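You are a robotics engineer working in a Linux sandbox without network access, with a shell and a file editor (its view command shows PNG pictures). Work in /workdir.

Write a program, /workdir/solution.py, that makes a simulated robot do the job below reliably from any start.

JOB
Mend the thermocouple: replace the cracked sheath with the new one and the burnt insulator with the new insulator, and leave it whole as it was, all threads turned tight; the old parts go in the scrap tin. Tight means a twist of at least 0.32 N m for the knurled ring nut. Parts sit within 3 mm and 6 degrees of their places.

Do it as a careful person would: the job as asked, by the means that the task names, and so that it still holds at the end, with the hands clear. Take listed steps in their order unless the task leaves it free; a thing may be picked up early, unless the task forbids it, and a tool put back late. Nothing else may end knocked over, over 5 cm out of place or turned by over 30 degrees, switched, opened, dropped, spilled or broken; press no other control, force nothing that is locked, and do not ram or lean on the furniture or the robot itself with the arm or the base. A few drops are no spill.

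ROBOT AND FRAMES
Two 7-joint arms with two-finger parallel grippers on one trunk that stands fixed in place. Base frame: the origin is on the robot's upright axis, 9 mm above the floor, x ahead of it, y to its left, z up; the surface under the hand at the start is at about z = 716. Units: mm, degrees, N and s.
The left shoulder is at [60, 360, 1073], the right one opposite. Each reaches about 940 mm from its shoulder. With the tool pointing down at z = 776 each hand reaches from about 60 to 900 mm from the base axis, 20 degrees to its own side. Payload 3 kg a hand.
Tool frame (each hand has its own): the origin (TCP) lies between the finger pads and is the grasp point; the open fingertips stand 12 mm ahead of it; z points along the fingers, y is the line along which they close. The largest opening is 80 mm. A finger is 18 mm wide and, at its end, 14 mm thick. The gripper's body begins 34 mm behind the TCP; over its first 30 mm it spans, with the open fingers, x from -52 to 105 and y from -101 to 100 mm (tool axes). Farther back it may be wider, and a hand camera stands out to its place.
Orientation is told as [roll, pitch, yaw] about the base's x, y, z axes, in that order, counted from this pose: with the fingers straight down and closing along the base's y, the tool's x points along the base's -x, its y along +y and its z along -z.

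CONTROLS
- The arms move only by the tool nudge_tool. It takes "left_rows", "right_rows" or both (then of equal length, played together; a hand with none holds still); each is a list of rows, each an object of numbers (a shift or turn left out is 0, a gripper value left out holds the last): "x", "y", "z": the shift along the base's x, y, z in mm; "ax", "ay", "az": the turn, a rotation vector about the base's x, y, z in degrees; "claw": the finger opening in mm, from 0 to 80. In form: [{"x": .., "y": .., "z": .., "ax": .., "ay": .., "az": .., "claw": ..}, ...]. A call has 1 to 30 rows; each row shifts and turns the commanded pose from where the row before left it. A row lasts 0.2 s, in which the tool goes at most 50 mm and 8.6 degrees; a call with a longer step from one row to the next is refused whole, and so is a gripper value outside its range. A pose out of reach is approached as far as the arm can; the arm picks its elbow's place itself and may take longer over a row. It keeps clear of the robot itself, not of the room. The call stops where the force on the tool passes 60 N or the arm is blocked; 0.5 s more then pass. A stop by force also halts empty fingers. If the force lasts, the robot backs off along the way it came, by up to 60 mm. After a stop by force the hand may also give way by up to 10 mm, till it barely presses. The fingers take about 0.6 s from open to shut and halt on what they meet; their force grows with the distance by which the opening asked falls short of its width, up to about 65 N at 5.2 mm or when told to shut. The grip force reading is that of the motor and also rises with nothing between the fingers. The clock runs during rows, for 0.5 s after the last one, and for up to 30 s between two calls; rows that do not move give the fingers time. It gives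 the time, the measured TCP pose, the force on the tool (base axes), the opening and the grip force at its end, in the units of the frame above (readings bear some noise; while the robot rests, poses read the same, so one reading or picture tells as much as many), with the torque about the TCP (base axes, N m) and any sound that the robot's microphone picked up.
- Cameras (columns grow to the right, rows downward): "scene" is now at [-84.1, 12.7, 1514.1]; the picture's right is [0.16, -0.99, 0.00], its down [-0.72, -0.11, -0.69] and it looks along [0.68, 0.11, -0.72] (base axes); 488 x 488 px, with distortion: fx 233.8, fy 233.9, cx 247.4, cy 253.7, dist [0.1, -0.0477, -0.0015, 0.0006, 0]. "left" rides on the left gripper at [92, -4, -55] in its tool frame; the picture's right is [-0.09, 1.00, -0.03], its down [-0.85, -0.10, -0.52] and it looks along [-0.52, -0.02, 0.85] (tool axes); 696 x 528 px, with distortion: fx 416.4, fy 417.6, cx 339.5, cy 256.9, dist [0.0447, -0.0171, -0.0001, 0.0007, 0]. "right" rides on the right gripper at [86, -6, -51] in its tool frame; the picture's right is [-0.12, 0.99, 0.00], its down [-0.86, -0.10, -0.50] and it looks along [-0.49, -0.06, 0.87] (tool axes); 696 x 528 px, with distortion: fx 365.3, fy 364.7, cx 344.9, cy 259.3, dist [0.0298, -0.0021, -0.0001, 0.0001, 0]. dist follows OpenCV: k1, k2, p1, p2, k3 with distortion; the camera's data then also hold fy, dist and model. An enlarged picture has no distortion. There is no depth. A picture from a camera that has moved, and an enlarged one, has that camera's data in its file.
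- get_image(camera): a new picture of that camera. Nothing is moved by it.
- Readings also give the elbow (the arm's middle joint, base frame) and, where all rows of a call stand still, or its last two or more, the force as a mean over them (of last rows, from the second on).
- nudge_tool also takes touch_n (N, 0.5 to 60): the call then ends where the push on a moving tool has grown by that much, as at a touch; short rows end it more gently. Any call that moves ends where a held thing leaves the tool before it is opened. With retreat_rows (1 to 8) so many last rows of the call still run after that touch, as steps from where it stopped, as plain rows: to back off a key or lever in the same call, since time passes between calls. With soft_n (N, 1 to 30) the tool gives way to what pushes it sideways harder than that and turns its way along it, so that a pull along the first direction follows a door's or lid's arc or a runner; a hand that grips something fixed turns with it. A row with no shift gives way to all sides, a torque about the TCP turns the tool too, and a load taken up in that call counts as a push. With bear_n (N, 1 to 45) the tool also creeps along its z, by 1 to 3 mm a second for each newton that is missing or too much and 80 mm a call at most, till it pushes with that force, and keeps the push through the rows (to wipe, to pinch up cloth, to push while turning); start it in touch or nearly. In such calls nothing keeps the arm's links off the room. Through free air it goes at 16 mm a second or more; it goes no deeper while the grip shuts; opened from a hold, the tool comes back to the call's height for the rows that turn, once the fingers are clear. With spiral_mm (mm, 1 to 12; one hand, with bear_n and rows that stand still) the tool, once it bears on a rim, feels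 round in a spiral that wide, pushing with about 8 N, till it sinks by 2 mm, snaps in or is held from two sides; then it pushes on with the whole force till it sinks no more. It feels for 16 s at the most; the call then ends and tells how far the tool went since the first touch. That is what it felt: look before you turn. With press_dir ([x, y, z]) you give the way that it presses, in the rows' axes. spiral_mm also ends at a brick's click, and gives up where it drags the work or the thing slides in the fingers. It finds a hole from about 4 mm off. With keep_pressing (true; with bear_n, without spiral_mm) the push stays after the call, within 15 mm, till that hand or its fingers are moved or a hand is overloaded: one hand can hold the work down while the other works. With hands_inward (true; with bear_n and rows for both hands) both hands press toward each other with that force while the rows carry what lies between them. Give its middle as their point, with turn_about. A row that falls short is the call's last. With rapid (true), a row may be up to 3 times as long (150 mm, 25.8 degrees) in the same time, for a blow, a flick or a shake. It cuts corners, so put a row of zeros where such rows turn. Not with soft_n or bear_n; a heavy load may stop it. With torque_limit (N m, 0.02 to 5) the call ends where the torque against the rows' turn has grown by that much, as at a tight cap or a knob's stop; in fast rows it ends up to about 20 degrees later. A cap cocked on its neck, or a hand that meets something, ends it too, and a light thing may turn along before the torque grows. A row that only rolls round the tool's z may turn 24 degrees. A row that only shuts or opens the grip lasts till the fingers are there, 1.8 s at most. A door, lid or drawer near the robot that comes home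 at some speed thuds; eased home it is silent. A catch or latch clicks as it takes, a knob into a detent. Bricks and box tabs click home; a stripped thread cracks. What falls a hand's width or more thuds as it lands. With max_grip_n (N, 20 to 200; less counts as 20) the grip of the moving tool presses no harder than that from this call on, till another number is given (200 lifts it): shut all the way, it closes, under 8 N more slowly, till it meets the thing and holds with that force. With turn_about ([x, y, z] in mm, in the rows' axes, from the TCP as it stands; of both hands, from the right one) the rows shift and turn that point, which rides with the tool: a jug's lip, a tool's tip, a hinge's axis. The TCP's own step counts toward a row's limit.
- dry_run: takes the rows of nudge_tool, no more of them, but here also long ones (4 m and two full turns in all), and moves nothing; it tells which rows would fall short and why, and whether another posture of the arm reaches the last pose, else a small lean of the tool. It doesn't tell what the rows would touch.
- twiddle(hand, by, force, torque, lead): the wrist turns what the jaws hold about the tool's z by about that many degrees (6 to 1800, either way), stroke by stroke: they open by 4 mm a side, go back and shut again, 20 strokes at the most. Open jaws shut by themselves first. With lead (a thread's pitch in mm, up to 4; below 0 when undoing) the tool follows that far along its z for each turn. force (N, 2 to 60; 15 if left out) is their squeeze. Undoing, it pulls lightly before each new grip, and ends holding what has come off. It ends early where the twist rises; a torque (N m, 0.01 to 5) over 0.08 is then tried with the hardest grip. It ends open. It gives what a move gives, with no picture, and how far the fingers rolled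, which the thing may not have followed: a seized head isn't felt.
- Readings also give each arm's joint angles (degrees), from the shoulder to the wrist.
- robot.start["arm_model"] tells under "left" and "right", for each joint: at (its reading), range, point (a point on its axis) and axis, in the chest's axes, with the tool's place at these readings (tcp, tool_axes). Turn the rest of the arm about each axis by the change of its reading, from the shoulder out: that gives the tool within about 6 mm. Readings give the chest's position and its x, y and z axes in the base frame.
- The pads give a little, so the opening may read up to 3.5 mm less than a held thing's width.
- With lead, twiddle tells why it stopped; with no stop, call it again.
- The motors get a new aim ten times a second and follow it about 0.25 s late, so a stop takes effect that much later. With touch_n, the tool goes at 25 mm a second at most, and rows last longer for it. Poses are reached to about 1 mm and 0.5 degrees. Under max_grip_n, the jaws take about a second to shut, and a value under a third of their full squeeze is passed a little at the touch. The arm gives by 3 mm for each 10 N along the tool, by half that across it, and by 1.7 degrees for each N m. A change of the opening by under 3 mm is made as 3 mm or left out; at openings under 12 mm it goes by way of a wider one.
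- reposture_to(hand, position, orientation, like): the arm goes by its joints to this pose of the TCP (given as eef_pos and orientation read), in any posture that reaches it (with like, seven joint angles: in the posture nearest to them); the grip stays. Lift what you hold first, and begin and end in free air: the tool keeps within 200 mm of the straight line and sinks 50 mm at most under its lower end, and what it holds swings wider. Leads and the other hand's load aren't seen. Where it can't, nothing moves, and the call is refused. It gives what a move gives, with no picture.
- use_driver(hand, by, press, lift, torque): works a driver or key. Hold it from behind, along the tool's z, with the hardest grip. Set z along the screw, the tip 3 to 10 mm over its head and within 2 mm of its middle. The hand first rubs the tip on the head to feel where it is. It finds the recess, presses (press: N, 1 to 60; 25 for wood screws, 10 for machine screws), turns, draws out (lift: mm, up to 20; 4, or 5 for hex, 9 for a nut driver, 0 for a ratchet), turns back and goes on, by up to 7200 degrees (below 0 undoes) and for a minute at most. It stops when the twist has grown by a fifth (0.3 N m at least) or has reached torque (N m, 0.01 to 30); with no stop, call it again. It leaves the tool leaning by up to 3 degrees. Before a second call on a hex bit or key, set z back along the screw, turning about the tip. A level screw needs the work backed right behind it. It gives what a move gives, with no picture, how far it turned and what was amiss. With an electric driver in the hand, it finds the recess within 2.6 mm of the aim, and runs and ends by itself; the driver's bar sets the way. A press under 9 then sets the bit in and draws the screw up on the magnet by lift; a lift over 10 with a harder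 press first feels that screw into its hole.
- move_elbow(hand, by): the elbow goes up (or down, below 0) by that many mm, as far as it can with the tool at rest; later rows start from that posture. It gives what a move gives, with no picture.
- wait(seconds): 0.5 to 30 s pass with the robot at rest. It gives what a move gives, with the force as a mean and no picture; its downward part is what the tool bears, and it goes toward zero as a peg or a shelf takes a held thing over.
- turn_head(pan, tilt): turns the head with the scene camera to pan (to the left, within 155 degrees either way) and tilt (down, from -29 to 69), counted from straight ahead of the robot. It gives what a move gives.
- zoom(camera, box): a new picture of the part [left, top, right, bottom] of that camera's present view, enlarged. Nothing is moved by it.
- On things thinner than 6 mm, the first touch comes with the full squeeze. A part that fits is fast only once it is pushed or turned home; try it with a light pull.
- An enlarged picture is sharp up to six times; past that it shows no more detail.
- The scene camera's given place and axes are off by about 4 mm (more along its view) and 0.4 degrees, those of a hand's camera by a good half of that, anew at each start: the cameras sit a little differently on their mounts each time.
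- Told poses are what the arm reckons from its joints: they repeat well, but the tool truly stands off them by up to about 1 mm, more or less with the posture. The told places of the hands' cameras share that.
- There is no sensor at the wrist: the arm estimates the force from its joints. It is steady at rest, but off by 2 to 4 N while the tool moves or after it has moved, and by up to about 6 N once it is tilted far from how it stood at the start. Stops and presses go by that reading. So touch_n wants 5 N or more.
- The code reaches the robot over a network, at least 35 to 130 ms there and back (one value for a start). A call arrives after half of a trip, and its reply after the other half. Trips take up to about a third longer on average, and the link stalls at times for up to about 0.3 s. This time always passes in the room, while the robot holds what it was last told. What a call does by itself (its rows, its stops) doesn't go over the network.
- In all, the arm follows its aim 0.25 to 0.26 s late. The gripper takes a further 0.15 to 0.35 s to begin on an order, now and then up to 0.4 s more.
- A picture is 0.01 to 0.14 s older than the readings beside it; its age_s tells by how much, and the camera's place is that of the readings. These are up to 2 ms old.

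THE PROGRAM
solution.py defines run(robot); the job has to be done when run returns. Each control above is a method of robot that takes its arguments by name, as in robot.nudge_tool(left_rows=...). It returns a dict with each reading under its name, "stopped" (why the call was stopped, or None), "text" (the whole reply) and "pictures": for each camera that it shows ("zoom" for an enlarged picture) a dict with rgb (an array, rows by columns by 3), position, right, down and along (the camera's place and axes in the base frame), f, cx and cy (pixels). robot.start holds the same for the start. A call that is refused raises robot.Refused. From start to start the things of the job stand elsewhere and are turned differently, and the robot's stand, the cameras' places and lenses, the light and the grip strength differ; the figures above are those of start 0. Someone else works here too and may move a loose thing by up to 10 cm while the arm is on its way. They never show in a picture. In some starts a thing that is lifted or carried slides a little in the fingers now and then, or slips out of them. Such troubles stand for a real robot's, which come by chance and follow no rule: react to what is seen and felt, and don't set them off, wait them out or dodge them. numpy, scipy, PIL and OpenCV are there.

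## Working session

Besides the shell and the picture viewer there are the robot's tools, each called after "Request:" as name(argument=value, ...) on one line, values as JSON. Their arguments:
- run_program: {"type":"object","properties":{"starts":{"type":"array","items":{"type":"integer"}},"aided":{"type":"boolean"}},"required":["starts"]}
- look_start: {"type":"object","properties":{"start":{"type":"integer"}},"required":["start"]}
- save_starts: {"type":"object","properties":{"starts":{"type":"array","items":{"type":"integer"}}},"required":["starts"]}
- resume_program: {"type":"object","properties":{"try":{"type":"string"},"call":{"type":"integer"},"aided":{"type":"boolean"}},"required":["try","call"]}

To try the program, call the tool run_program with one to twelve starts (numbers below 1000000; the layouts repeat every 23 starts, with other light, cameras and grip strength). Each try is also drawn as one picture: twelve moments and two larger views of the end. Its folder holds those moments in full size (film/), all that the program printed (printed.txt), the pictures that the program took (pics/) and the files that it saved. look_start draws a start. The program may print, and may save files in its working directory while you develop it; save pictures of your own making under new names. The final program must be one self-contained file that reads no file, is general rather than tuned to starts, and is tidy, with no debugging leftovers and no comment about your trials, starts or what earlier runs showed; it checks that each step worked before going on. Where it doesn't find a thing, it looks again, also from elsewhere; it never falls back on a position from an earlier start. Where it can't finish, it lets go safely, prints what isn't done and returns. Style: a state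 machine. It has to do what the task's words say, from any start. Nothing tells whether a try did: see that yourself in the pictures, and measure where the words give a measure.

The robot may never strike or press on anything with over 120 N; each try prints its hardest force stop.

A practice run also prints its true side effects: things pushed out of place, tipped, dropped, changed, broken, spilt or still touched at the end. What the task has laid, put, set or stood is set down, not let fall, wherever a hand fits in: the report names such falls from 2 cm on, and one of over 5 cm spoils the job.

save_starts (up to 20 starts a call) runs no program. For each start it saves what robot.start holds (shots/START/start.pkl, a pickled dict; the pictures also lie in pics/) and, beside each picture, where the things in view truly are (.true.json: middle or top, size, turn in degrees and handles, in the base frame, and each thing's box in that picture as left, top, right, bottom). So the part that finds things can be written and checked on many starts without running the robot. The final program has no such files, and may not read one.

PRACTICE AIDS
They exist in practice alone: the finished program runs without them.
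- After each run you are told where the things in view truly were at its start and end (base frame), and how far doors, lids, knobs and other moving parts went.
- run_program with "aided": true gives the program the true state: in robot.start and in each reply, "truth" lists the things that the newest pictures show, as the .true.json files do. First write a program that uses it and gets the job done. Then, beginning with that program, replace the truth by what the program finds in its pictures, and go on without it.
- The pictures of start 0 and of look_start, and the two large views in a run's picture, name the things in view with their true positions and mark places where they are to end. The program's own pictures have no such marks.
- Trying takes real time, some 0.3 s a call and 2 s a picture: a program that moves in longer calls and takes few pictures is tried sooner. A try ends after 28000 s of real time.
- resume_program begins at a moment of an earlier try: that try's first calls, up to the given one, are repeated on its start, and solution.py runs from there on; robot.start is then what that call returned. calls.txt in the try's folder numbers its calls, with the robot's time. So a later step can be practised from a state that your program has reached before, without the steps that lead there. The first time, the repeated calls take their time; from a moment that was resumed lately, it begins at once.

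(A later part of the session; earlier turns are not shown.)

```bash
cd /workdir && cat src/8_worker.py
```

```text
# ----------------------------------------------------------------------------- handling

BENCH_HEIGHT = 720.0  # roughly; the cameras measure it
SURVEY_HEIGHT = 1110.0
FROM_THE_FRONT = attitude(180, -15)


class Worker:
    """The two hands at the bench: looks at parts, takes them, sets them down and mounts them."""

    def __init__(self, robot):
        self.hands = [Hand(robot, side) for side in SIDES]
        self.bench = None

    def planner(self, part=None):
        return Planner(self.bench, self.hands, part)

    def nearest_hand(self, point):
        return min(self.hands, key=lambda hand: np.linalg.norm(hand.chain.shoulder - point))

    # Getting about

    def bring(self, hand, stance, over=0.0, gap=None):
        """Brings a hand to a stance, or so far over it, with the other hand out of the way."""
        for other in self.hands:
            if other is not hand:
                self.park(other)
        self.go(hand, stance.pad + over * UP, stance.tool, stance.q, gap)

    def go(self, hand, pad, tool, q=None, gap=None):
        hand.is_parked = False
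        if q is None:
            q = hand.chain.postures(pad[None], tool[None])[0][0]
        route = self.planner(hand.load).route(hand, pad, tool, q) if self.bench else []
        hand.travel(route + [(pad, tool)])
        hand.raise_elbow()
        if gap is not None and abs(gap - hand.gap()) > 2:
            hand.set_gap(gap)

    def park(self, hand):
        if not hand.is_parked:
            out = -hand.chain.inward
            self.go(hand, np.array([390, 550 * out, SURVEY_HEIGHT]), attitude(180 + 30 * out, 0))
            hand.is_parked = True

    # Looking

    def sweep(self, ahead=570.0, lean=5.0):
        """Wide views of the whole bench, three from each hand."""
        views = []
        for hand, other in (self.hands[::-1], self.hands):
            self.park(other)
            for aside in (480, 280, 80) if hand.is_parked else (80, 280, 480):
                pad = np.array([ahead, -hand.chain.inward * aside, SURVEY_HEIGHT])
                self.go(hand, pad, attitude(180, lean), gap=80)
                views.append(hand.camera.look())
        return views

    def look(self, hand, point, span, distance, part=None, **attitudes):
        """Goes to see a point, which may be a part's, and returns an enlarged view of it."""
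        stance = self.planner(part or hand.load).viewpoint(hand, point, distance, **attitudes)
        if not np.isfinite(stance.cost):
            raise Setback(f"the {hand.side} hand finds nowhere to look from")
        self.bring(hand, stance, gap=None if hand.load else 60)
        view = hand.camera.look_at(point, span)
        return view.without(hand.load_at(hand.pose())) if hand.load else view

    def sight_thermocouple(self, hand, like, without=None):
        """The thermocouple as this hand sees it in about that attitude, and the view."""
        body = self.bench.thermocouple(without)
        view = self.look(hand, body.foot + 85 * UP, 170, 190, like=like)
        return align(body, view, 4), view

    def sight_seat(self, hand, part, like):
        """How far over its seat a part is on the thermocouple; infinite if it is not there."""
        head, view = self.sight_thermocouple(hand, like, without=part)
        seat = self.bench.seated(part).shifted(head.foot - self.bench.head.foot)
        sideways = unit(np.cross(UP, seat.foot - view.place()))
        seen, _ = search(seat.shifted(4 * UP), [view], [7 * UP, 2.4 * sideways], 0.6)
        seen = fit(seen, [view], freedom([2 * UP, sideways]), 1)
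        return seen.foot[2] - seat.foot[2] if shows(view, seen, part.cue, 0.4) else np.inf

    def sight_tip(self, hand):
        """How far aside of its known place the hand sees what its load is to go over."""
        body = self.bench.thermocouple()
        if hand.load.shape is NUT:
            body = replace(body, shapes=(raised(SHEATH_TIP, -78),))
            body = body.shifted((SEAT + 78) * self.bench.scale * UP)
        view = hand.camera.look_at(body.middle, 50 + body.height)
        view = view.without(hand.load_at(hand.pose()))
        seen = align(body, view, 4.5)
        return at_height(seen.foot - body.foot, 0) * (match(seen, [view]) > 0.3)

    def sight_load(self, hand):
        """Measures how the part sits in the jaws now; it may have slid."""
        expected, (x, y, z) = hand.load_at(hand.pose()), hand.pose()[1].T
        view = hand.camera.look_at(expected.middle, 50 + expected.height).including(expected)
        steady = align(expected, view, 2.5)
        if hand.load.shape is SHEATH:
            steady = fit(steady, [view], freedom(view.axes().T[:2], [0.5 * x, 0.5 * z]), 1)
        ways = {tilt: search(steady.changed(np.pad(tilt * y, 3)), [view], [12 * x, 12 * z], 0.9)
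                for tilt in range(-15, 16, 5)}
        slid, _ = ways[max(ways, key=lambda tilt: ways[tilt][1] - abs(tilt) / 100)]
        slid = fit(slid, [view], freedom([x, y, z], [y]))
        if match(slid, [view]) > match(steady, [view]) + 0.12:
            steady = slid
        if not hand.grips(steady) or match(steady, [view]) < 0.25:
            raise Setback(f"the {hand.load.name} does not sit in the jaws as it was taken")
        hand.holds(hand.load, steady)

    def sight_loose(self, hand, part, like):
        """Measures where a loose part is, from a second side if need be."""
        body, ground, tried = part.body, self.bench.ground(), []
        spot = at_height(body.middle, pick(ground, cells(body.middle)))
        for _ in range(2):
            view = self.look(hand, body.middle, 70 + body.height, 215, part,
                             like=like, unlike=tried)
            for ways, least in (([body], 0.56), (stances(part.shape, body.size, spot), 0.45)):
                seen = max(locate(ways, [view], 14, ground), key=lambda way: match(way, [view]))
                if shows(view, seen, part.cue, least):
                    self.bench.note(part, seen)
                    return
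            tried.append(hand.aim[1])
        part.where = Where.LOST
        raise Setback(f"the {part.name} is not where it was")

    def find(self, part, views):
        """Has a close look at the places where wide views seem to show a lost part."""
        for body in list(self.bench.candidates(part, Survey(views, self.bench.floor)))[:2]:
            self.bench.note(part, body)
            with contextlib.suppress(Setback):
                return self.sight_loose(self.nearest_hand(body.foot), part, FROM_THE_FRONT)

    # Handling

    def fetch(self, part, goals, grips=None, hands=None):
        """Takes a part in a grip that suits a goal; on the way it may be set down and regripped."""
        for _ in range(5):
            leg = self.planner(part).next_leg(goals, grips, hands)
            if part.where is not Where.MOUNTED:
                self.sight_loose(leg.hand, part, leg.take.tool)
                leg = self.planner(part).next_leg(goals, grips, hands)
            self.take(part, leg)
            self.lift(leg.hand)
            if leg.is_last:
                return leg
            self.set_down(leg.hand, leg.put)
        raise Setback(f"the {part.name} gets no nearer to its place")

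    def take(self, part, leg):
        """Comes down round a part and shuts the jaws on it."""
        hand, stance = leg.hand, leg.take
        hand.grip, opening = leg.grip, grip_width(stance.body, leg.grip) + JAW_ROOM
        under = self.bench.thermocouple() if part.where is Where.MOUNTED else stance.body
        over = under.skin()[:, 2].max() + 25 - stance.pad[2]
        self.bring(hand, stance, over, gap=opening)
        if part.where is not Where.MOUNTED:
            view = hand.camera.look_at(stance.body.middle, 40 + stance.body.height)
            if view.sees(view.project(stance.body.middle)) \
                    and not shows(view, align(stance.body, view, 3), part.cue, 0.25):
                part.where = Where.LOST
                raise Setback(f"the {part.name} has moved")
        if not hand.feel(stance.pad, 8):
            if hand.aim[0][2] > stance.pad[2] + 3:
                raise Setback(f"the fingers met something on the way to the {part.name}")
            hand.shift(0.8 * UP)
        hand.set_gap(0)
        if not hand.grips(stance.body):
            hand.set_gap(opening)
            raise Setback(f"the jaws missed the {part.name}")
        hand.holds(part, stance.body)

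    def lift(self, hand):
        """Draws the held part straight up, off the thermocouple if it is on it."""
        body, head = hand.load_at(hand.pose()), self.bench.thermocouple()
        on_it = np.linalg.norm((body.foot - head.foot)[:2]) < 10
        rise = head.foot[2] + head.height + 6 - body.foot[2] if on_it else 10.0
        if not hand.feel(hand.aim[0] + rise * UP, 45) or not hand.grips(body):
            raise Setback(f"the {hand.load.name} did not come up")

    def pose_for(self, hand, goal):
        """The aim that brings the held part to a goal."""
        body, (pad, tool) = hand.load_at(hand.pose()), hand.aim
        sine = np.cross(body.axes[:, 2], goal.axes[:, 2])
        spin = turn(np.degrees(np.arcsin(sine @ tool[:, 1])) * tool[:, 1])
        point, place = (body.foot, goal.foot) if goal.tilt < 25 else (body.middle, goal.middle)
        return place + spin @ (pad - point), spin @ tool

    def set_down(self, hand, stance):
        """Lowers the held part until it rests, and lets go."""
        self.bring(hand, stance, 45)
        if not hand.grip.skew:
            self.sight_load(hand)
        pad, tool = self.pose_for(hand, stance.body)
        hand.travel([(pad + 35 * UP, tool)])
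        if hand.feel(pad + 8 * UP, 8):
            hand.feel(pad - 6 * UP, 6, step=1.5)
        if hand.aim[0][2] > pad[2] + 10 or not hand.grips(stance.body):
            raise Setback(f"the {hand.load.name} met something on its way down")
        self.release(hand)

    def release(self, hand):
        part, body = hand.load, hand.load_at(hand.pose())
        hand.set_gap(grip_width(body, hand.grip) + JAW_ROOM)
        hand.load = None
        self.bench.note(part, at_rest(body))
        hand.shift(20 * UP, step=10)

    def put_aside(self, hand):
        """Sets the held part down on a free spot, upright if the grip allows it."""
        part, planner = hand.load, self.planner(hand.load)
        for poses in (self.bench.free_spots(part, 8), *(poses for _, poses in planner.stopovers())):
            stance = planner.stance(hand, poses, hand.grip)
            if np.isfinite(stance.cost):
                return self.set_down(hand, stance)
        raise Setback(f"there is no room for the {part.name}")

    def move_aside(self, part):
        leg = self.fetch(part, self.bench.free_spots(part, 5))
        self.set_down(leg.hand, leg.put)

    def scrap(self, part):
        """Lays a part into the tin, after a look at where the tin is now."""
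        bench = self.bench
        leg = self.fetch(part, bench.room_in_tin(part))
        view = self.look(leg.hand, bench.tin.middle, 400, 300, like=leg.put.tool)
        tin = fit(search(bench.tin, [view], 8 * FLAT, 1.5)[0], [view], ON_BENCH)
        if match(tin, [view]) < 0.4:
            tin = Survey([leg.hand.camera.look()], bench.floor).tin(bench.top, None)
        if not tin:
            raise Setback("the tin is not where it was")
        bench.tin = tin
        stance = self.planner(part).stance(leg.hand, bench.room_in_tin(part), leg.grip)
        if not np.isfinite(stance.cost):
            raise Setback(f"the {part.name} cannot be laid into the tin in this grip")
        self.set_down(leg.hand, stance)

    def thread_on(self, hand, stance):
        """Lowers the held part over the thermocouple till it rests; how far over its seat?"""
        part, head = hand.load, self.bench.thermocouple()
        seat = self.bench.seated(part)
        over = head.foot[2] + head.height - seat.foot[2]
        self.bring(hand, stance, over + 26)
        self.sight_load(hand)
        pad, tool = self.pose_for(hand, seat)
        hand.travel([(pad + (over + 9) * UP, tool)])
        entry = pad + self.sight_tip(hand)
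        hand.home_in(entry + (over + (-9 if part.shape is NUT else 4)) * UP)
        for _ in range(3):
            if hand.feel(at_height(hand.aim[0], pad[2] + 22), 10) or hand.feel_round() < 2:
                break
        if hand.aim[0][2] < pad[2] + 23:
            if part.shape is NUT and hand.aim[0][2] > pad[2] + 15:
                hand.feel(pad + 14 * UP, 10, step=2)
            hand.feel(at_height(hand.aim[0], pad[2] - 4), 7, step=2)
        if not hand.grips(seat):
            raise Setback(f"the {part.name} left the jaws")
        return hand.aim[0][2] - pad[2]

    def put_on(self, hand, stance, slack):
        """Threads the held part on until it gets within some slack of its seat."""
        for _ in range(3):
            if self.thread_on(hand, stance) < slack:
                return
            self.lift(hand)
        raise Setback(f"the {hand.load.name} does not go down to its seat")

    def mount(self, part):
        """Puts an insulator or the sheath onto its seat, and sees that it is there."""
        best_lean, most_lean = (15, 45) if part.shape is SHEATH else (30, 65)
        grips = [grip for grip in grips_for(part.shape, best_lean) if -30 < grip.lean < most_lean]
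        leg = self.fetch(part, [self.bench.seated(part)], grips)
        self.put_on(leg.hand, leg.put, 8)
        self.release(leg.hand)
        self.check_seat(part, leg.hand, leg.put.tool)
        if part.where is not Where.MOUNTED:
            raise Setback(f"the {part.name} is not on its seat")

    def check_seat(self, part, hand=None, like=FROM_THE_FRONT):
        """Looks whether a part is on the thermocouple, from a second side if need be."""
        hand = hand or self.nearest_hand(self.bench.head.foot)
        part.where = Where.MOUNTED
        for tool in (like, attitude(180 - 70 * hand.chain.inward, -15)):
            rise = self.sight_seat(hand, part, tool)
            if np.isfinite(rise):
                part.body = self.bench.seated(part).shifted(rise * UP)
                return
        part.where = Where.LOST

    def empty_hands(self):
        """Leaves both hands open and free; what they hold is set down."""
        for hand in self.hands:
            hand.travel([])
            if hand.load and hand.gap() < 8:
                hand.load.where, hand.load = Where.LOST, None
            if hand.load:
                with contextlib.suppress(Setback):
                    self.lift(hand)
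                self.put_aside(hand)
            elif hand.gap() < 25:
                hand.set_gap(30)


class Thread:
    """Turns the ring nut stroke by stroke, following its thread."""
    PITCH = 1.0
    SEATING_TWIST = 0.65  # N m; well over what counts as tight, as the reading is rough

    def __init__(self, arc, nut):
        self.hand, self.nut, self.foot = arc.hand, nut, nut.body.foot.copy()
        self.is_gripped = True
        self.first = bearing(arc.take.tool[:, 0])
        self.last = self.first + (bearing(arc.put.tool[:, 0]) - self.first) % 360

    def heading(self, tool):
        return self.first + wrap(bearing(tool[:, 0]) - self.first)

    def let_go(self):
        self.hand.load, self.nut.where, self.is_gripped = None, Where.MOUNTED, False
        self.nut.body = standing([NUT], self.foot, self.nut.body.size)
        self.hand.set_gap(grip_width(self.nut.body) + 10)
        if not self.hand.aim_is_sure:
            self.hand.travel([])

    def regrip(self, heading):
        """Opens the jaws, goes round the nut to a heading, and shuts them again."""
        hand, body = self.hand, self.nut.body
        pose = self.foot + (body.height - NUT_GRIP.depth) * UP, attitude(heading, NUT_GRIP.lean)
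        self.let_go()
        self.is_gripped = True
        hand.travel([pose])
        hand.raise_elbow()
        hand.set_gap(0)
        if not hand.grips(body):
            raise Setback("the jaws missed the nut")
        self.centre()

    def centre(self):
        """The nut draws the shut jaws to its true axis; the next grips are aimed there."""
        (pad, tool), across = self.hand.pose(), self.hand.aim[1][:, 1]
        self.foot += 0.6 * ((pad - self.foot) @ across) * at_height(across, 0)

    def stroke(self, heading, swing=8.0, **options):
        """Turns the nut to a heading of the hand. Returns the angle, and why it ended early."""
        hand, (pad, tool) = self.hand, self.hand.aim
        start = self.heading(tool)
        angles = np.linspace(0, heading - start, int(abs(heading - start) / (0.95 * swing)) + 2)[1:]
        poses = [(self.foot + turn(a * UP) @ (pad - self.foot) + self.PITCH * a / 360 * UP,
                  turn(a * UP) @ tool) for a in angles]
        stopped = hand.play(hand.rows_through(poses), **options)
        turned = self.heading(hand.pose()[1]) - start
        self.foot[2] += self.PITCH * turned / 360
        self.centre()
        return turned, stopped

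    def comes_off(self):
        """Tries the nut with a light pull."""
        hand = self.hand
        (pad, tool), before = hand.aim, hand.pose()[0][2]
        hand.play(hand.rows_through([(pad + 4 * UP, tool)], step=2))
        rise = hand.pose()[0][2] - before
        if rise > 3 and hand.grips(self.nut.body):
            hand.holds(self.nut, replace(self.nut.body, foot=self.foot + rise * UP))
            self.is_gripped = False
            return True
        hand.play(hand.rows_through([(pad, tool)]))
        return False
```

```bash
cd /workdir && cat src/1_geometry.py src/2_arm.py src/3_camera.py
```

```text
"""Mends a thermocouple: new sheath, new insulator, old parts into the scrap tin.

The job is a state machine (class Job, at the end). Before it come its tools: the arms'
kinematics and motion, the cameras, an outline fitter for turned parts, a survey of the
bench, and a planner that chooses hand and grip for each move of a part.

Lengths are in mm, angles in degrees, places in the base frame. A hand's pose is the middle
of its pads, a heading and a lean: the fingers lean from straight down toward the heading,
and the hand's camera is on the side that the heading points to.
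"""
import collections
import contextlib
import copy
import functools
import itertools
from dataclasses import dataclass, replace
from enum import Enum, auto

import cv2
import numpy as np
from scipy.spatial.transform import Rotation

UP = np.array([0.0, 0.0, 1.0])
SIDES = ("left", "right")


class Setback(Exception):
    """A step did not work out; the job takes stock and tries again."""


# ----------------------------------------------------------------------------- geometry

def unit(v):
    return v / np.maximum(np.linalg.norm(v, axis=-1, keepdims=True), 1e-9)


def wrap(angle):
    return (angle + 180.0) % 360.0 - 180.0


def bearing(v):
    return float(np.degrees(np.arctan2(v[1], v[0])))


def level(heading):
    """The level unit vector(s) at a heading."""
    a = np.radians(heading)
    return np.stack([np.cos(a), np.sin(a), np.zeros_like(a)], axis=-1)


def at_height(point, z):
    return np.array([point[0], point[1], z], float)


def turn(rotation_vector):
    return Rotation.from_rotvec(rotation_vector, degrees=True).as_matrix()


def turn_between(start, end):
    return Rotation.from_matrix(end @ np.swapaxes(start, -1, -2)).as_rotvec(degrees=True)


def attitude(heading, lean):
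    """The tool's axes (as columns) at a heading and a lean; the jaws always close level."""
    heading, lean = np.broadcast_arrays(np.asarray(heading, float), np.radians(lean))
    ahead, sin, cos = level(heading), np.sin(lean)[..., None], np.cos(lean)[..., None]
    x, z = cos * ahead + sin * UP, sin * ahead - cos * UP
    return np.stack([x, np.cross(z, x), z], axis=-1)


def box_surface(low, high, step):
    """Points that cover the faces of a box."""
    ticks = [np.linspace(a, b, int(np.ceil((b - a) / step)) + 1) for a, b in zip(low, high)]
    grid = np.stack(np.meshgrid(*ticks), axis=-1).reshape(-1, 3)
    return grid[(np.isclose(grid, low) | np.isclose(grid, high)).any(axis=1)]


# ----------------------------------------------------------------------------- arms

PAD_AHEAD = 3.5  # from the TCP to the middle of the pads
TOOL_DOWN = np.diag([-1.0, 1.0, -1.0])
AT_ORIGIN = np.zeros(3), np.eye(3)

# The hand as boxes in tool axes, from the middle of the pads. A finger's y counts from its pad.
FINGER_BOXES = [((-9, 0, -9), (9, 14, 7.5)), ((-10, 8, -18), (10, 20, -9)),
                ((-11, 11, -38), (11, 26, -18))]
HAND_BOXES = [((-18, -101, -104), (18, 101, -38.5)), ((-52, -20, -86), (-29, 20, -49.5)),
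              ((-31, -88, -140), (31, 88, -115))]
WRIST_RADIUS, WRIST_SPAN = 44.0, (-170, -115)
CAMERA_OUTLINE = [(32, -94), (80, -72), (77, -65.5), (97, -52.5), (112, -72.5), (92, -85.5)]


@functools.lru_cache(maxsize=8)
def hand_points(*gaps):
    """Points on the hand's skin, in tool axes, with the fingers at each of the gaps."""
    finger = np.vstack([box_surface(*box, 5) + [0, gap / 2, 0]
                        for box in FINGER_BOXES for gap in gaps])
    body = [box_surface(*box, step) for box, step in zip(HAND_BOXES, (8.5, 7, 10))]
    wrist = box_surface((-1, -1, 0), (1, 1, 1), 0.2)
    across = wrist[:, :2] / np.maximum(np.linalg.norm(wrist[:, :2], axis=1, keepdims=True), 1)
    body.append(np.column_stack([WRIST_RADIUS * across, np.interp(wrist[:, 2], (0, 1), WRIST_SPAN)]))
    rim = np.vstack([np.linspace(a, b, 6) for a, b in zip(CAMERA_OUTLINE, CAMERA_OUTLINE[1:])])
    camera = [np.insert(rim, 1, y, axis=1) for y in np.linspace(-13, 13, 5)]
    return np.vstack([finger, finger * [1, -1, 1], *body, *camera]).astype(np.float32)


class Chain:
    """An arm's kinematics, for many postures (rows of joint angles) at once."""

    def __init__(self, start, side):
        model, chest = start["arm_model"][side], np.array(start["chest position"])
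        self.rest = np.array(model["at"])
        self.low, self.high = np.array(model["range"]).T
        self.points = np.array(model["point"]) + chest
        self.axes = unit(np.array(model["axis"]))
        self.tool = np.array(model["tool_axes"]).T
        self.pad = np.array(model["tcp"]) + chest + PAD_AHEAD * self.tool[:, 2]
        self.shoulder = self.points[0]
        self.inward = -1.0 if side == "left" else 1.0

    def forward(self, q):
        """The pads' place, the tool's axes, and each joint's point and axis."""
        rot, shift = np.tile(np.eye(3), (len(q), 1, 1)), np.zeros((len(q), 3))
        points, axes = [], []
        for point, axis, angle in zip(self.points, self.axes, np.radians(q - self.rest).T):
            points.append(rot @ point + shift)
            axes.append(rot @ axis)
            k, angle = np.cross(np.eye(3), axis), angle[:, None, None]
            rot = rot @ (np.eye(3) + np.sin(angle) * k + (1 - np.cos(angle)) * (k @ k))
            shift = points[-1] - rot @ point
        return rot @ self.pad + shift, rot @ self.tool, np.stack(points, 1), np.stack(axes, 1)

    def solve(self, pad, tool, q, steps=5):
        """The postures near q that reach the poses, and which of them really do."""
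        for step in range(steps + 1):
            at, axes_now, points, axes = self.forward(q)
            error = np.hstack([(pad - at) / 300, np.radians(turn_between(axes_now, tool))])
            reached = np.linalg.norm(error, axis=1) < 3e-3
            if step == steps or reached.all():
                return q, reached
            jt = np.concatenate([np.cross(axes, at[:, None] - points) / 300, axes], axis=2)
            normal = np.swapaxes(jt, 1, 2) @ jt + 1e-3 * np.eye(6)
            change = np.degrees(jt @ np.linalg.solve(normal, error[..., None]))[..., 0]
            change *= 25 / np.maximum(np.abs(change).max(axis=1, keepdims=True), 25)
            q = np.clip(q + change, self.low + 3, self.high - 3)

    def strain(self, q):
        """How awkward postures are: near a joint's end, stretched, or with a straight wrist."""
        room = np.minimum(q - self.low, self.high - q)
        return ((np.maximum(25 - room, 0) / 12) ** 2).sum(axis=1) + (q[:, 2] / 60) ** 2 \
            + (np.maximum(55 - q[:, 3], 0) / 14) ** 2 + np.maximum(15 - q[:, 5], 0) / 15

    def postures(self, pad, tool):
        """The easiest elbow-up posture for each pose, and its strain (inf: out of reach)."""
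        wrists = list(itertools.product((0, 90, -90), (-160, -70, 20, 100)))
        seeds = np.tile([[0.0, 50, 0, 90, a, 35, b] for a, b in wrists], (len(pad), 1))
        pad, tool = np.repeat(pad, len(wrists), axis=0), np.repeat(tool, len(wrists), axis=0)
        out = pad - self.shoulder
        seeds[:, 0] = np.degrees(np.arctan2(out[:, 1], out[:, 0])) * self.axes[0, 2]
        q, reached = self.solve(pad, tool, seeds, steps=14)
        strain = np.where(reached, self.strain(q), np.inf).reshape(-1, len(wrists))
        best = strain.argmin(axis=1)
        return q[np.arange(len(best)) * len(wrists) + best], strain.min(axis=1)

    def may_reach(self, pad, tool):
        """A quick test that no pose within reach fails."""
        return np.linalg.norm(pad - 210 * tool[:, 2] - self.shoulder) < 810

    def wrist_skin(self, q):
        """Points on the undersides of four balls that hold the forearm and the wrist."""
        pad, tool, points, axes = self.forward(q)
        elbow, wrist, bulge = points[:, 3], points[:, 4], 70 * self.inward * axes[:, 5]
        forearm = 0.75 * wrist + 0.25 * elbow
        balls = np.stack([pad - 210 * tool[..., 2], wrist, wrist + bulge, forearm + bulge], axis=1)
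        ring = level(np.arange(0.0, 360, 30))
        bowl = 60 * unit(np.vstack([ring, ring - UP, ring - 2.5 * UP, -UP]))
        return (balls[:, :, None] + bowl).reshape(len(q), -1, 3)


class Hand:
    """Moves one hand, and keeps track of the pose that it was last told."""

    def __init__(self, robot, side):
        self.robot, self.side = robot, side
        self.reply = robot.start
        self.chain = Chain(robot.start, side)
        self.camera = Camera(self, robot.start["pictures"][side])
        self.aim = self.pose()
        self.aim_is_sure = True
        self.load = self.load_pose = self.grip = None
        self.is_parked = False

    def read(self, name):
        return np.array(self.reply[f"{self.side}_{name}"], float)

    def pose(self):
        """The measured place of the pads, and the tool's axes."""
        tool = Rotation.from_euler("xyz", self.read("orientation"), degrees=True).as_matrix()
        tool = tool @ TOOL_DOWN
        return self.read("eef_pos") + PAD_AHEAD * tool[:, 2], tool

    def gap(self):
        return float(self.read("finger_gap"))

    def posture(self):
        return self.read("joint angles")

    def holds(self, part, body):
        """Notes that the hand has this part, and where the part is now."""
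        self.load, self.load_pose = part, self.pose()
        part.where, part.body = Where.HELD, body

    def grips(self, body):
        """Whether the jaws stand as they do on that body."""
        return grip_width(body) - 4.0 < self.gap() < grip_width(body, self.grip) + 1.5

    def load_at(self, pose):
        return self.load.body.carried(self.load_pose, pose)

    def skin(self, *gaps):
        """Points on the hand and on what it holds, in tool axes."""
        points = hand_points(self.gap(), *gaps)
        if self.load:
            points = np.vstack([points, self.load_at(AT_ORIGIN).skin()[::5]])
        return points.astype(np.float32)

    def rows_through(self, poses, step=45.0):
        """Rows from the aim through the poses, in tenths as the robot takes them."""
        rows = []
        for pad, tool in poses:
            count = int(np.ceil(max(np.linalg.norm(pad - self.aim[0]) / step,
                                    np.linalg.norm(turn_between(self.aim[1], tool)) / 8, 1)))
            for left in range(count, 0, -1):
                at, axes = self.aim
                spin = np.round(turn_between(axes, tool) / left, 1)
                swung = PAD_AHEAD * (turn(spin) @ axes - axes)[:, 2]
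                shift = np.round((pad - at) / left - swung, 1)
                self.aim = at + shift + swung, turn(spin) @ axes
                rows.append(dict(zip(("x", "y", "z", "ax", "ay", "az"),
                                     map(float, (*shift, *spin)))))
        return rows

    def play(self, rows, **options):
        """Plays rows. Returns why they were stopped, or None."""
        for first in range(0, len(rows), 30):
            self.reply = self.robot.nudge_tool(**{f"{self.side}_rows": rows[first:first + 30]},
                                               **options)
            if self.reply["stopped"]:
                self.aim, self.aim_is_sure = self.pose(), False
                break
        return self.reply["stopped"]

    def travel(self, poses, gap=None, step=45.0):
        """Goes through free air and comes to rest."""
        rows = self.rows_through(poses, step) + [{}]
        if gap is not None:
            rows[0]["claw"] = float(gap)
        stopped = self.play(rows)
        if stopped:
            raise Setback(f"the {self.side} hand was {stopped}")
        (at, axes), (pad, tool) = self.pose(), self.aim
        miss = np.linalg.norm(at - pad) if poses else 0.0
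        if not self.aim_is_sure or miss > 1.5 or np.linalg.norm(turn_between(axes, tool)) > 1:
            self.aim, self.aim_is_sure = (at, axes), True
        if miss > 12:
            raise Setback(f"the {self.side} hand fell {miss:.0f} mm short")

    def home_in(self, pad):
        """Goes to a place nearby, and makes up for what the reading then lacks."""
        self.shift(pad - self.pose()[0])
        if np.linalg.norm(pad - self.pose()[0]) > 0.4:
            self.shift(pad - self.pose()[0])

    def feel(self, pad, force, step=5.0):
        """Goes to a place unless it meets something first. True if it got there."""
        start, tool = self.aim
        stopped = self.play(self.rows_through([(pad, tool)], step), touch_n=force)
        way = unit(pad - start)
        short = (pad - self.pose()[0]) @ way
        if stopped:
            self.aim = pad - short * way, tool
        elif short > 1.8:
            self.shift((0.5 - short) * way)
        return not stopped and short <= 1.8

    def feel_round(self):
        """Presses down lightly and circles until a hole is found. Returns how far it sank."""
        before = self.pose()[0][2]
        self.play([{}] * 3, bear_n=8, spiral_mm=4.5, press_dir=[0, 0, -1])
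        self.aim_is_sure = False
        self.travel([])
        return before - self.pose()[0][2]

    def shift(self, by, step=45.0):
        self.travel([(self.aim[0] + by, self.aim[1])], step=step)

    def set_gap(self, gap):
        self.play([{"claw": float(gap)}])
        return self.gap()

    def raise_elbow(self):
        """The elbow sags as the arm moves to and fro, which would straighten the wrist."""
        if abs(self.posture()[2]) > 22:
            self.reply = self.robot.move_elbow(hand=self.side, by=120)

# ----------------------------------------------------------------------------- cameras

class Camera:
    """A hand's camera. Its slip (shift and turn in tool axes) corrects the told mounting."""

    def __init__(self, hand, picture):
        pad, tool = hand.pose()
        self.hand = hand
        self.place = tool.T @ (picture["position"] - pad)
        self.axes = tool.T @ np.column_stack([picture[k] for k in ("right", "down", "along")])
        self.f, self.centre = picture["f"], np.array([picture["cx"], picture["cy"]])
        self.size = np.array(picture["rgb"].shape[1::-1])
        self.slip = np.zeros(6)

    def look(self):
        side = self.hand.side
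        return View(self.hand.robot.get_image(camera=side)["pictures"][side], self)

    def look_at(self, point, span):
        """An enlarged view that spans so many mm round a point."""
        pad, tool = self.hand.pose()
        ray = self.axes.T @ (tool.T @ (point - pad) - self.place)
        zoom = np.clip(self.size[1] * ray[2] / (self.f * span), 1.0, 6.0)
        half = self.size / (2 * zoom)
        middle = np.clip(self.centre + self.f * ray[:2] / ray[2], half, self.size - half)
        box = [int(round(v)) for v in (*(middle - half), *(middle + half))]
        return View(self.hand.robot.zoom(camera=self.hand.side, box=box)["pictures"]["zoom"], self)

    def standpoint(self, point, tool, distance):
        """Where the pads are when the camera sees a point at that distance, past any load."""
        hand, slant = self.hand, np.radians(29)
        if hand.load:
            x, _, z = (hand.load_at(AT_ORIGIN).skin() - self.place).T
            slant = np.clip(np.arctan2(-x, z).min() - np.radians(12), np.radians(17), slant)
        sight = np.multiply.outer(distance, [-np.sin(slant), 0, np.cos(slant)])
        return point - (tool @ (self.place + sight)[..., None])[..., 0]


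class View:
    """A picture without distortion, and the pose that it was taken from."""

    def __init__(self, picture, camera):
        self.camera = camera
        self.pad, self.tool = camera.hand.pose()
        self.gap = camera.hand.gap()
        self.told_place = np.array(picture["position"], float)
        self.told_axes = np.column_stack([picture[k] for k in ("right", "down", "along")])
        self.f, self.centre = picture["f"], np.array([picture["cx"], picture["cy"]])
        self.rgb = np.ascontiguousarray(picture["rgb"])
        if picture.get("dist") is not None:
            ideal = np.array([[self.f, 0, picture["cx"]], [0, self.f, picture["cy"]], [0, 0, 1]])
            real = ideal.copy()
            real[1, 1] = picture["fy"]
            self.rgb = cv2.undistort(self.rgb, real, np.array(picture["dist"], float), None, ideal)
        self.tone = tone_of(self.rgb)
        self.open = self._past_fingers()

    def without(self, body):
        """The same view, with a body that is in the way left out."""
        return self._opened(self.open & ~self.around(body, 0.8))

    def including(self, body):
        """The same view, with a body between the fingers not left out with them."""
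        inner = cv2.erode(np.ones_like(self.open), np.ones((7, 7)), borderValue=0)
        return self._opened(self.open | self.around(body, 1.5) & inner)

    def _opened(self, mask):
        other = copy.copy(self)
        other.open = mask
        return other

    def around(self, body, margin):
        """A mask of a body and so many mm round it."""
        width = 2 * int(margin * self.pixels_per_mm(body.middle)) + 3
        return cv2.dilate(body.silhouette(self), np.ones((width, width)))

    def place(self):
        return self.told_place + self.tool @ self.camera.slip[:3]

    def axes(self):
        return turn(self.tool @ self.camera.slip[3:]) @ self.told_axes

    def project(self, points):
        local = (points - self.place()) @ self.axes()
        return self.centre + self.f * local[..., :2] / np.maximum(local[..., 2:], 1.0)

    def rays(self, pixels):
        flat = (pixels - self.centre) / self.f
        return unit(np.concatenate([flat, np.ones_like(flat[..., :1])], axis=-1) @ self.axes().T)

    def pixels_per_mm(self, point):
        return self.f / max((point - self.place()) @ self.told_axes[:, 2], 1.0)

    def _past_fingers(self):
        """1 where the picture shows the room, 0 at its border and on the hand's own fingers."""
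        mask = np.zeros(self.rgb.shape[:2], np.uint8)
        mask[self.rgb.max(axis=2) > 0] = 1
        mask = cv2.erode(cv2.morphologyEx(mask, cv2.MORPH_CLOSE, np.ones((3, 3))), np.ones((7, 7)),
                         borderValue=0)
        for (low, high), sign in itertools.product(FINGER_BOXES, (1, -1)):
            corners = box_surface(np.subtract(low, 2), np.add(high, [3, 6, 3]), 99)
            corners = (corners + [0, self.gap / 2, 0]) * [1, sign, 1]
            pixels = self.project(self.pad + corners @ self.tool.T)
            cv2.fillConvexPoly(mask, cv2.convexHull(pixels.astype(np.int32)), 0)
        return mask

    @functools.lru_cache(maxsize=6)
    def blurred(self, sigma):
        return cv2.GaussianBlur(self.tone, (0, 0), sigma)

    @functools.lru_cache(maxsize=9)
    def grain(self, sigma):
        """For each pixel, the direction of the edge there (as a doubled angle) and how clear."""
        return edge_grain(self.blurred(sigma), sigma) * self.open[..., None]

    def contrast(self):
        """The tone less that of its surroundings."""
        small = cv2.resize(self.rgb, None, fx=1 / 6, fy=1 / 6, interpolation=cv2.INTER_AREA)
        small = cv2.medianBlur(small, 2 * int(min(self.f / 50, 40)) + 1)
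        return self.tone - tone_of(cv2.resize(small, self.open.shape[::-1]))

    def sees(self, pixels):
        return pick(self.open, pixels) > 0


def tone_of(rgb):
    return np.log(rgb.astype(np.float32) + 20)


def blur_step(sigma):
    return round(0.7 * 1.2 ** max(round(np.log(sigma / 0.7) / np.log(1.2)), 0), 2)


def edge_grain(blurred, sigma):
    gx, gy = (cv2.Sobel(blurred, cv2.CV_32F, *d, scale=sigma / 8) for d in ((1, 0), (0, 1)))
    xx, yy, xy = ((a * b).sum(axis=2) for a, b in ((gx, gx), (gy, gy), (gx, gy)))
    return np.dstack([xx - yy, 2 * xy]) / (xx + yy + 0.05 ** 2)[..., None]


def pick(image, pixels):
    """The image's values at the nearest pixels; outside it, those of its border."""
    column = np.clip(pixels[..., 0] + 0.5, 0, image.shape[1] - 1).astype(np.int32)
    row = np.clip(pixels[..., 1] + 0.5, 0, image.shape[0] - 1).astype(np.int32)
    return image.reshape(-1, *image.shape[2:]).take(row * image.shape[1] + column, axis=0)


def sample(image, pixels):
    """The image's values between its pixels, for a two-dimensional array of places."""
    return cv2.remap(image, pixels.astype(np.float32), None, cv2.INTER_LINEAR,
                     borderMode=cv2.BORDER_REPLICATE)
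```

```bash
cd /workdir && cat src/6_bench.py src/7_planner.py
```

```text
# ----------------------------------------------------------------------------- the bench

class Where(Enum):
    MOUNTED = auto()
    LOOSE = auto()
    HELD = auto()
    SCRAPPED = auto()
    LOST = auto()


@dataclass(eq=False)
class Part:
    name: str
    shape: Turned
    cue: object
    where: Where
    body: Body = None
    seat: float = SEAT  # the height of its foot on the thermocouple


class Bench:
    """What is known of the things on the bench."""

    def __init__(self, head, top, leaflet):
        self.head, self.backdrop = replace(head, shapes=(HEAD, WIRE)), np.zeros(top.shape)
        if leaflet is not None:
            start, end = leaflet
            along = unit(end - start)
            behind, aside = ((CHART - start[:2]) @ way[:2] for way in (np.cross(along, UP), along))
            within = (aside > 0) & (aside < np.linalg.norm(end - start))
            self.backdrop = within * np.clip(1.8 * behind, 0, 300)
        self.top = top & (self.backdrop == 0)
        self.plate = self.board = self.tin = None
        self.parts = []

    @property
    def floor(self):
        return self.head.foot[2]

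    @property
    def scale(self):
        return self.head.size[0]

    def seated(self, part):
        return replace(self.head, shapes=(part.shape,)).shifted(part.seat * self.scale * UP)

    def thermocouple(self, without=None):
        """The head with all that is mounted on it."""
        mounted = [raised(part.shape, part.seat) for part in self.parts
                   if part.where is Where.MOUNTED and part is not without]
        return replace(self.head, shapes=(HEAD, WIRE, *mounted))

    def lying_about(self, without=None):
        return [part.body for part in self.parts
                if part.where in (Where.LOOSE, Where.SCRAPPED) and part is not without]

    def note(self, part, body):
        """Notes that a part lies or stands there."""
        in_tin = (np.abs(self.tin.local(body.middle)[:2]) < TIN.half[:2]).all()
        part.body, part.where = body, Where.SCRAPPED if in_tin else Where.LOOSE

    def ground(self):
        """Charts the height at which a part would rest."""
        chart = np.full(self.top.shape, self.floor, np.float32)
        for body in (self.plate, self.board):
            if body:
                paint(chart, body.skin(), self.floor + body.shapes[0].height * body.size[2])
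        if self.tin:
            paint(chart, self.tin.skin(), self.floor + TIN_FLOOR)
        return chart

    def heights(self, without=None):
        """Charts how high things stand; those whose place is less sure are drawn larger."""
        chart = self.ground()
        if self.tin:
            rim = cv2.convexHull(np.round(cells(self.tin.skin())).astype(np.int32))
            cv2.polylines(chart, [rim], True, self.floor + self.tin.height + 3, int(10 / CELL))
        turned = [self.thermocouple(without), replace(self.head, shapes=(CLAMPS,))]
        turned += [replace(self.board, shapes=PEGS)] if self.board else []
        pieces = [body.world(piece) for body in turned + self.lying_about(without)
                  for shape in body.shapes for piece in shape.pieces()]
        for piece in sorted(pieces, key=lambda piece: piece[:, 2].max()):
            paint(chart, piece, piece[:, 2].max())
        return np.maximum(chart, self.floor + self.backdrop).astype(np.float32)

    def candidates(self, part, survey):
        """Where wide views seem to show a lost part, away from things whose places are known."""
        others = [body.changed(np.pad([0.2, 0.2, 0.03], (6, 0))) for body in self.lying_about()]
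        screens, ground = [self.thermocouple(), *others], np.where(self.top, self.ground(), np.inf)
        for body in screens:
            paint(ground, body.skin(), np.inf)
        for body, score in survey.parts(part.shape, self.scale, part.cue, ground, screens):
            if score > 0.08 and np.isfinite(pick(ground, cells(body.middle))):
                paint(ground, body.skin(), np.inf)
                yield body

    def free_spots(self, part, count):
        """Poses for a part on the bare bench, near the thermocouple but not in the way."""
        bare = self.top & (self.heights(part) < self.floor + 1)
        room = cv2.distanceTransform(bare.astype(np.uint8), cv2.DIST_L2, 5) * CELL
        inland = cv2.distanceTransform(self.top.astype(np.uint8), cv2.DIST_L2, 5) * CELL
        away = np.linalg.norm(CHART - self.head.foot[:2], axis=2)
        fits = (room > part.body.radius + 22) & (inland > 80) & (away > 105 + part.body.height)
        merit = 200 + np.minimum(room, 75) - 0.15 * away - 0.05 * (CHART[..., 0] - 600)
        return tuple(standing([part.shape], at_height(spot, self.floor), self.scale)
                     for spot in peaks(merit * fits, count, 90))

    def room_in_tin(self, part):
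        """Poses for a part on the tin's floor, clear of what is in it. Only a short part stands."""
        heights, floor = self.heights(part), self.floor + TIN_FLOOR
        room = cv2.distanceTransform((heights < floor + 0.5).astype(np.uint8), cv2.DIST_L2, 5) * CELL
        upright, poses = standing([part.shape], self.tin.foot, self.scale), []
        for offset in itertools.product((-24, 0, 24), (-45, -20, 0, 20, 45), [0]):
            spot = at_height(self.tin.world(np.array(offset)), floor)
            if part.shape is SHEATH or part.body.tilt > 45:
                poses += [resting(upright, heading, ON_ITS_SIDE[part.shape], spot)
                          for heading in range(0, 360, 15)]
            else:
                poses.append(replace(upright, foot=spot))
        spare = np.array([pick(room, cells(pose.skin())).min() for pose in poses])
        return tuple(itertools.compress(poses, spare > min(0.5 * spare.max(), 12)))


def paint(chart, points, value):
    """Fills in the ground under some points."""
    hull = cv2.convexHull(np.round(16 * cells(points)).astype(np.int32))
    cv2.fillConvexPoly(chart, hull, float(value), shift=4)


class Relief:
    """The heights of things, swollen by several margins, to tell how near points come to them."""
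    MARGINS = (2, 5, 11, 24)
    WEIGHTS = (0.35, 0.12, 0.03)

    def __init__(self, bench, without=None):
        heights, ground = bench.heights(without), bench.ground()
        self.ground = ground
        standing_up = np.where(heights > ground + 0.5, heights, 0)
        self.layers = np.dstack([
            np.maximum(cv2.dilate(standing_up, disc(margin)) + margin,
                       cv2.dilate(ground, disc(margin)) + 1.5) for margin in self.MARGINS])

    def depths(self, points):
        """How far points lie under each swollen relief."""
        return pick(self.layers, cells(points)) - points[..., 2:]

    def crowding(self, points):
        """A cost for each set of points; infinite where one of them would touch."""
        counts = (self.depths(points) > 0).sum(axis=-2)
        return np.where(counts[:, 0] > 0, np.inf, np.sqrt(counts[:, 1:]) @ self.WEIGHTS)

    def screens(self, point, eyes):
        """From which eyes something stands in the way of a point."""
        sight = point + unit(eyes - point)[:, None] * np.arange(25.0, 220, 3)[:, None]
        return (self.depths(sight)[..., 1] > 0).any(axis=1)


def disc(radius):
    return cv2.getStructuringElement(cv2.MORPH_ELLIPSE, (2 * int(radius / CELL) + 1,) * 2)


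def placed(points, pads, tools):
    """Points given in tool axes, at each of many poses."""
    return pads[:, None].astype(np.float32) + points @ np.swapaxes(tools, 1, 2).astype(np.float32)


# ----------------------------------------------------------------------------- planning

HEADINGS = np.arange(0.0, 360, 15)
JAW_ROOM = 14.0  # how much wider than a part the jaws open
HEADROOM = 122.0  # no loose thing is taller, wherever it may have got to
LIFT = 105.0  # how far a hand must be able to rise from any grip
ROCK = 8.0  # a part that is let go on its rim, tilted by this much, rocks flat by itself


@dataclass(frozen=True)
class Grip:
    """A way to hold a part."""
    lean: float  # the hand's lean when the part is upright
    depth: float  # of the gripped point, under the part's top
    offset: tuple = (0.0, 0.0, 0.0)  # from that point to the pads, in tool axes
    cost: float = 0.0
    skew: float = 0.0  # how far from square the jaws are to a lying part


@dataclass(frozen=True, eq=False)
class Stance:
    """A pose of a hand with the arm's posture for it, and the body that it is meant for."""
    cost: float
    pad: np.ndarray = None
    tool: np.ndarray = None
    q: np.ndarray = None
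    body: Body = None


@dataclass(frozen=True, eq=False)
class Leg:
    """One move of a part by one hand."""
    cost: float
    hand: Hand = None
    grip: Grip = None
    take: Stance = None
    put: Stance = None
    is_last: bool = True


NUT_GRIP = Grip(50, 6)  # slanted so that the sheath passes between the palm and the camera
HOLDS = {  # depth, offset and cost of the other grips
    NUT: [(6, (0, 0, 0), 1.0), (13, (0, 0, 0), 1.5)],
    SHEATH: [(13, (0, 0, 0), 0.0), (15, (0, 0, -4), 0.5), (32, (0, 0, -3), 1.0),
             (50, (0, 0, -3), 1.5), (66, (0, 0, -3), 2.5)],
    INSULATOR: [(6, (0, 0, 0), 0.0), (10, (0, 0, -5), 0.8), (10, (0, 0, -6.5), 1.5),
                (5, (4.5, 0, 0), 1.6), (5, (-4.5, 0, 0), 1.6)]}
LEANS = (0, -15, 15, 22, 30, 42, 52, 60, 72, 82, 92, 105, 120, 135, 150, 180, -50, -70, -90, -110)


@functools.cache
def grips_for(shape, best_lean=0.0):
    """The ways to hold a part, the plainest first."""
    grips = [Grip(lean, depth, offset, cost + abs(lean - best_lean) / 50)
             for lean in LEANS for depth, offset, cost in HOLDS[shape]]
    if shape is INSULATOR:  # short enough to be pinched askew out of a tight corner
        grips += [Grip(90 + lean, 11.7, (0, 0, -2.5 - abs(lean) / 10), 6.0, skew)
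                  for lean in (0, 10, 17, 25, -15) for skew in (-65, -50, -35, 35, 50, 65, 90)]
    grips = [grip for grip in grips if fits_in_hand(shape, grip)]
    return [NUT_GRIP] * (shape is NUT) + sorted(grips, key=lambda grip: grip.cost)


def fits_in_hand(shape, grip):
    """Whether a part, even a large one, is clear of the palm in that grip."""
    skin = 1.1 * (shape.skin() - shape.height * UP) + grip.depth * UP
    skin = skin @ attitude(0, grip.lean) - grip.offset
    return not any(((skin > np.subtract(low, 3)) & (skin < np.add(high, 3))).all(axis=1).any()
                   for low, high in HAND_BOXES)


def grip_width(body, grip=NUT_GRIP):
    """How wide a part is between the jaws, at the most."""
    width = 2 * GRIPPED_RADIUS[body.shapes[0]] * body.size[0]
    return np.hypot(width, body.height) if grip.skew else width


def grip_poses(body, grip):
    """The poses of a hand that holds a body in a grip, each with the body as it counts then."""
    ends, headings = [body], HEADINGS
    if 5 < body.tilt < 175:
        headings = bearing(body.axes[:, 2]) + np.array([0.0, 180.0])
    if body.shapes[0] is INSULATOR and body.tilt > 45:
        ends.append(body.changed(np.pad(180 * UP, 3)))
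    elif grip.skew:
        return
    for end in ends:
        axis = end.axes[:, 2]
        leans = wrap(grip.lean - np.degrees(np.arctan2(level(headings) @ axis, axis[2])))
        for tool in attitude(headings + grip.skew, leans)[(leans > -36) & (leans < 95)]:
            yield end.foot + (end.height - grip.depth) * axis + tool @ grip.offset, tool, end


def cheapest(options):
    return min(options, key=lambda option: option.cost)


class Planner:
    """Chooses hands, grips and viewpoints for one part, with the bench as it is now."""

    def __init__(self, bench, hands, part=None):
        self.bench, self.hands, self.part = bench, hands, part
        self.relief = Relief(bench, part)
        self._stances = {}

    def arm_cost(self, hand, pads, tools, q, lift):
        """How awkward postures are, also once the hand has risen, and how low the wrist is."""
        risen, reached = hand.chain.solve(pads + lift * UP, tools, q)
        clear = (self.relief.depths(hand.chain.wrist_skin(q))[..., 2] < 0).all(axis=1)
        strain = np.maximum(hand.chain.strain(q), hand.chain.strain(risen))
        return np.where(reached & clear, strain, np.inf)

    def best(self, hand, pads, tools, costs, lift):
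        """The index, cost and posture of the best of some poses, counting the arm's part."""
        best = 0, np.inf, None
        for some in np.split(np.argsort(costs), range(48, len(costs), 48)):
            some = some[costs[some] < best[1] - 0.3]
            if not len(some):
                break
            q, strain = hand.chain.postures(pads[some], tools[some])
            total = costs[some] + np.abs(q - hand.posture()).max(axis=1) / 300 \
                + np.maximum(strain, self.arm_cost(hand, pads[some], tools[some], q, lift))
            if total.min() < best[1]:
                best = some[total.argmin()], total.min(), q[total.argmin()]
        return best

    def stance(self, hand, bodies, grip):
        """The best way for a hand to hold any one of some bodies in a grip."""
        key = hand, bodies, grip
        if key not in self._stances:
            self._stances[key] = Stance(np.inf)
            poses = [pose for body in bodies for pose in grip_poses(body, grip)
                     if hand.chain.may_reach(*pose[:2])]
            if poses:
                pads, tools, ends = map(np.array, zip(*poses))
                width, lowest = grip_width(ends[0], grip), ends[0].skin()[:, 2].min()
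                sunk = np.clip(pick(self.relief.ground, cells(ends[0].middle)) - lowest, 0, 4)
                skin = placed(hand_points(width, width + JAW_ROOM), pads + sunk * UP, tools)
                k, cost, q = self.best(hand, pads, tools, self.relief.crowding(skin), LIFT)
                self._stances[key] = Stance(cost, pads[k], tools[k], q, ends[k])
        return self._stances[key]

    def leg(self, source, goals, grips, hands):
        """The best single move from a body to any one of the goals."""
        best = Leg(np.inf)
        for grip, hand in itertools.product(grips, hands):
            cost = grip.cost + (0.6 if hand.is_parked else 0.0)
            if cost + 1.0 < best.cost:
                take = self.stance(hand, (source,), grip)
                if cost + take.cost < best.cost:
                    put = self.stance(hand, tuple(goals), grip)
                    best = cheapest([best, Leg(cost + take.cost + put.cost, hand, grip, take, put)])
        return best

    def next_leg(self, goals, last_grips=None, last_hands=None):
        """The move that brings the part to a goal, or to a place where it is gripped anew."""
        grips, stopovers = grips_for(self.part.shape), list(self.stopovers())

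        @functools.cache
        def first_leg(source, most_tilt):
            best = self.leg(source, goals, last_grips or grips, last_hands or self.hands)
            for tried, (stop, poses) in enumerate(stopovers):
                if best.cost > 10 + tried / 2 and stop.tilt < most_tilt:
                    leg = self.leg(source, poses, grips, self.hands)
                    if leg.cost + 4 < best.cost:
                        cost = leg.cost + 4 + first_leg(stop, stop.tilt - 45).cost
                        best = cheapest([best, replace(leg, cost=cost, is_last=False)])
            return best

        leg = first_leg(self.part.body, self.part.body.tilt + 45)
        if not np.isfinite(leg.cost):
            raise Setback(f"no hand has a way to move the {self.part.name}")
        return leg

    def stopovers(self):
        """Ways for the part to rest on free spots, each with the poses to let go of it in."""
        spots, side = self.bench.free_spots(self.part, 6), ON_ITS_SIDE[self.part.shape]
        for body in spots:
            yield body, (body,)
        for body in spots[:3]:
            yield body, tuple(resting(body, heading, ROCK, body.foot) for heading in HEADINGS)
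        for body, heading in itertools.product(spots, range(0, 360, 60)):
            tilts = (side, side + ROCK) if self.part.shape is NUT else (side,)
            poses = tuple(resting(body, heading, tilt, body.foot) for tilt in tilts)
            yield poses[0], poses
        for body in spots[:2] * (self.part.shape is not INSULATOR):
            body = resting(body, 0, 180, body.foot)
            yield body, (body,)

    def viewpoint(self, hand, point, distance, like=None, unlike=()):
        """A stance to look at a point from, in an attitude like one or unlike some others."""
        tools = attitude(HEADINGS[:, None], np.array([-15, 5, 30, 50])).reshape(-1, 3, 3)
        costs = np.zeros(len(tools))
        if len(unlike):
            apart = [np.linalg.norm(tools - other, axis=1).mean(axis=1) for other in unlike]
            costs = 8 - 4 * np.min(apart, axis=0)
        elif like is not None:
            tools = np.vstack([tools, [like]])
            costs = np.sqrt(np.linalg.norm(turn_between(tools, like), axis=1) / 10)
        farther = np.repeat([0, 35, 90], len(tools))
        tools, costs = np.vstack([tools] * 3), np.tile(costs, 3) + farther / 50
        pads = hand.camera.standpoint(point, tools, distance + farther)
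        costs += 5 * self.relief.crowding(placed(hand.skin(), pads, tools))
        costs += 6 * self.relief.screens(point, pads + tools @ hand.camera.place)
        k, cost, q = self.best(hand, pads, tools, costs, 30)
        return Stance(cost, pads[k], tools[k], q)

    def route(self, hand, pad, tool, q):
        """Poses that lead a hand, evenly in its joints and over all things, to above a pose."""
        q = hand.chain.solve(pad[None], tool[None], q[None])[0][0]
        count = int(np.abs(q - hand.posture()).max()) + 2
        postures = np.linspace(hand.posture(), q, count)
        pads, tools, _, _ = hand.chain.forward(postures)
        pads += np.linspace(hand.aim[0] - pads[0], pad - pads[-1], count)
        tools[0], tools[-1] = hand.aim[1], tool
        skin = np.hstack([placed(hand.skin(), pads, tools), hand.chain.wrist_skin(postures)])
        cruise = (pads[:, 2] + self.relief.depths(skin)[..., -1].max(axis=1)).max()
        if np.linalg.norm((pads[-1] - pads[0])[:2]) > 70:
            hanging = (pads[:, 2] - skin[..., 2].min(axis=1)).max()
            cruise = max(cruise, self.bench.floor + HEADROOM + hanging)
        pads[:, 2] = np.maximum(pads[:, 2], cruise)
        rows = np.cumsum(np.maximum(np.linalg.norm(np.diff(pads, axis=0), axis=1) / 32,
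                                    np.linalg.norm(turn_between(tools[:-1], tools[1:]), axis=1) / 6.5))
        kept = [0, 0, *np.flatnonzero(np.diff(np.floor(rows))) + 1, -1, -1]
        return list(zip(pads[kept], tools[kept]))

    def stroke(self, nut):
        """The best arc for turning the nut: a leg from its clockwise end, and its length."""
        width, starts, arcs = grip_width(nut), np.arange(0.0, 360, 5), []
        pads = np.tile(nut.foot + (nut.height - NUT_GRIP.depth) * UP, (len(starts), 1))
        tools = attitude(starts, NUT_GRIP.lean)
        crowding = self.relief.crowding(placed(hand_points(width + JAW_ROOM), pads, tools))
        for hand in self.hands:
            first, worst = hand.chain.postures(pads, tools)
            q = first
            for steps in range(21):
                turned = np.roll(tools, -steps, axis=0)
                q, reached = hand.chain.solve(pads, turned, q)
                cost = 2 * self.arm_cost(hand, pads, turned, q, LIFT) + np.roll(crowding, -steps)
                worst = np.maximum(worst, np.where(reached & (q[:, 5] > 17), cost, np.inf))
                k = worst.argmin()
                if steps >= 7:
                    ends = (Stance(0, pads[k], tool[k], posture[k], nut)
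                            for tool, posture in ((tools, first), (turned, q)))
                    arcs.append(Leg(worst[k] + 20 / steps, hand, NUT_GRIP, *ends))
        return cheapest(arcs)
```

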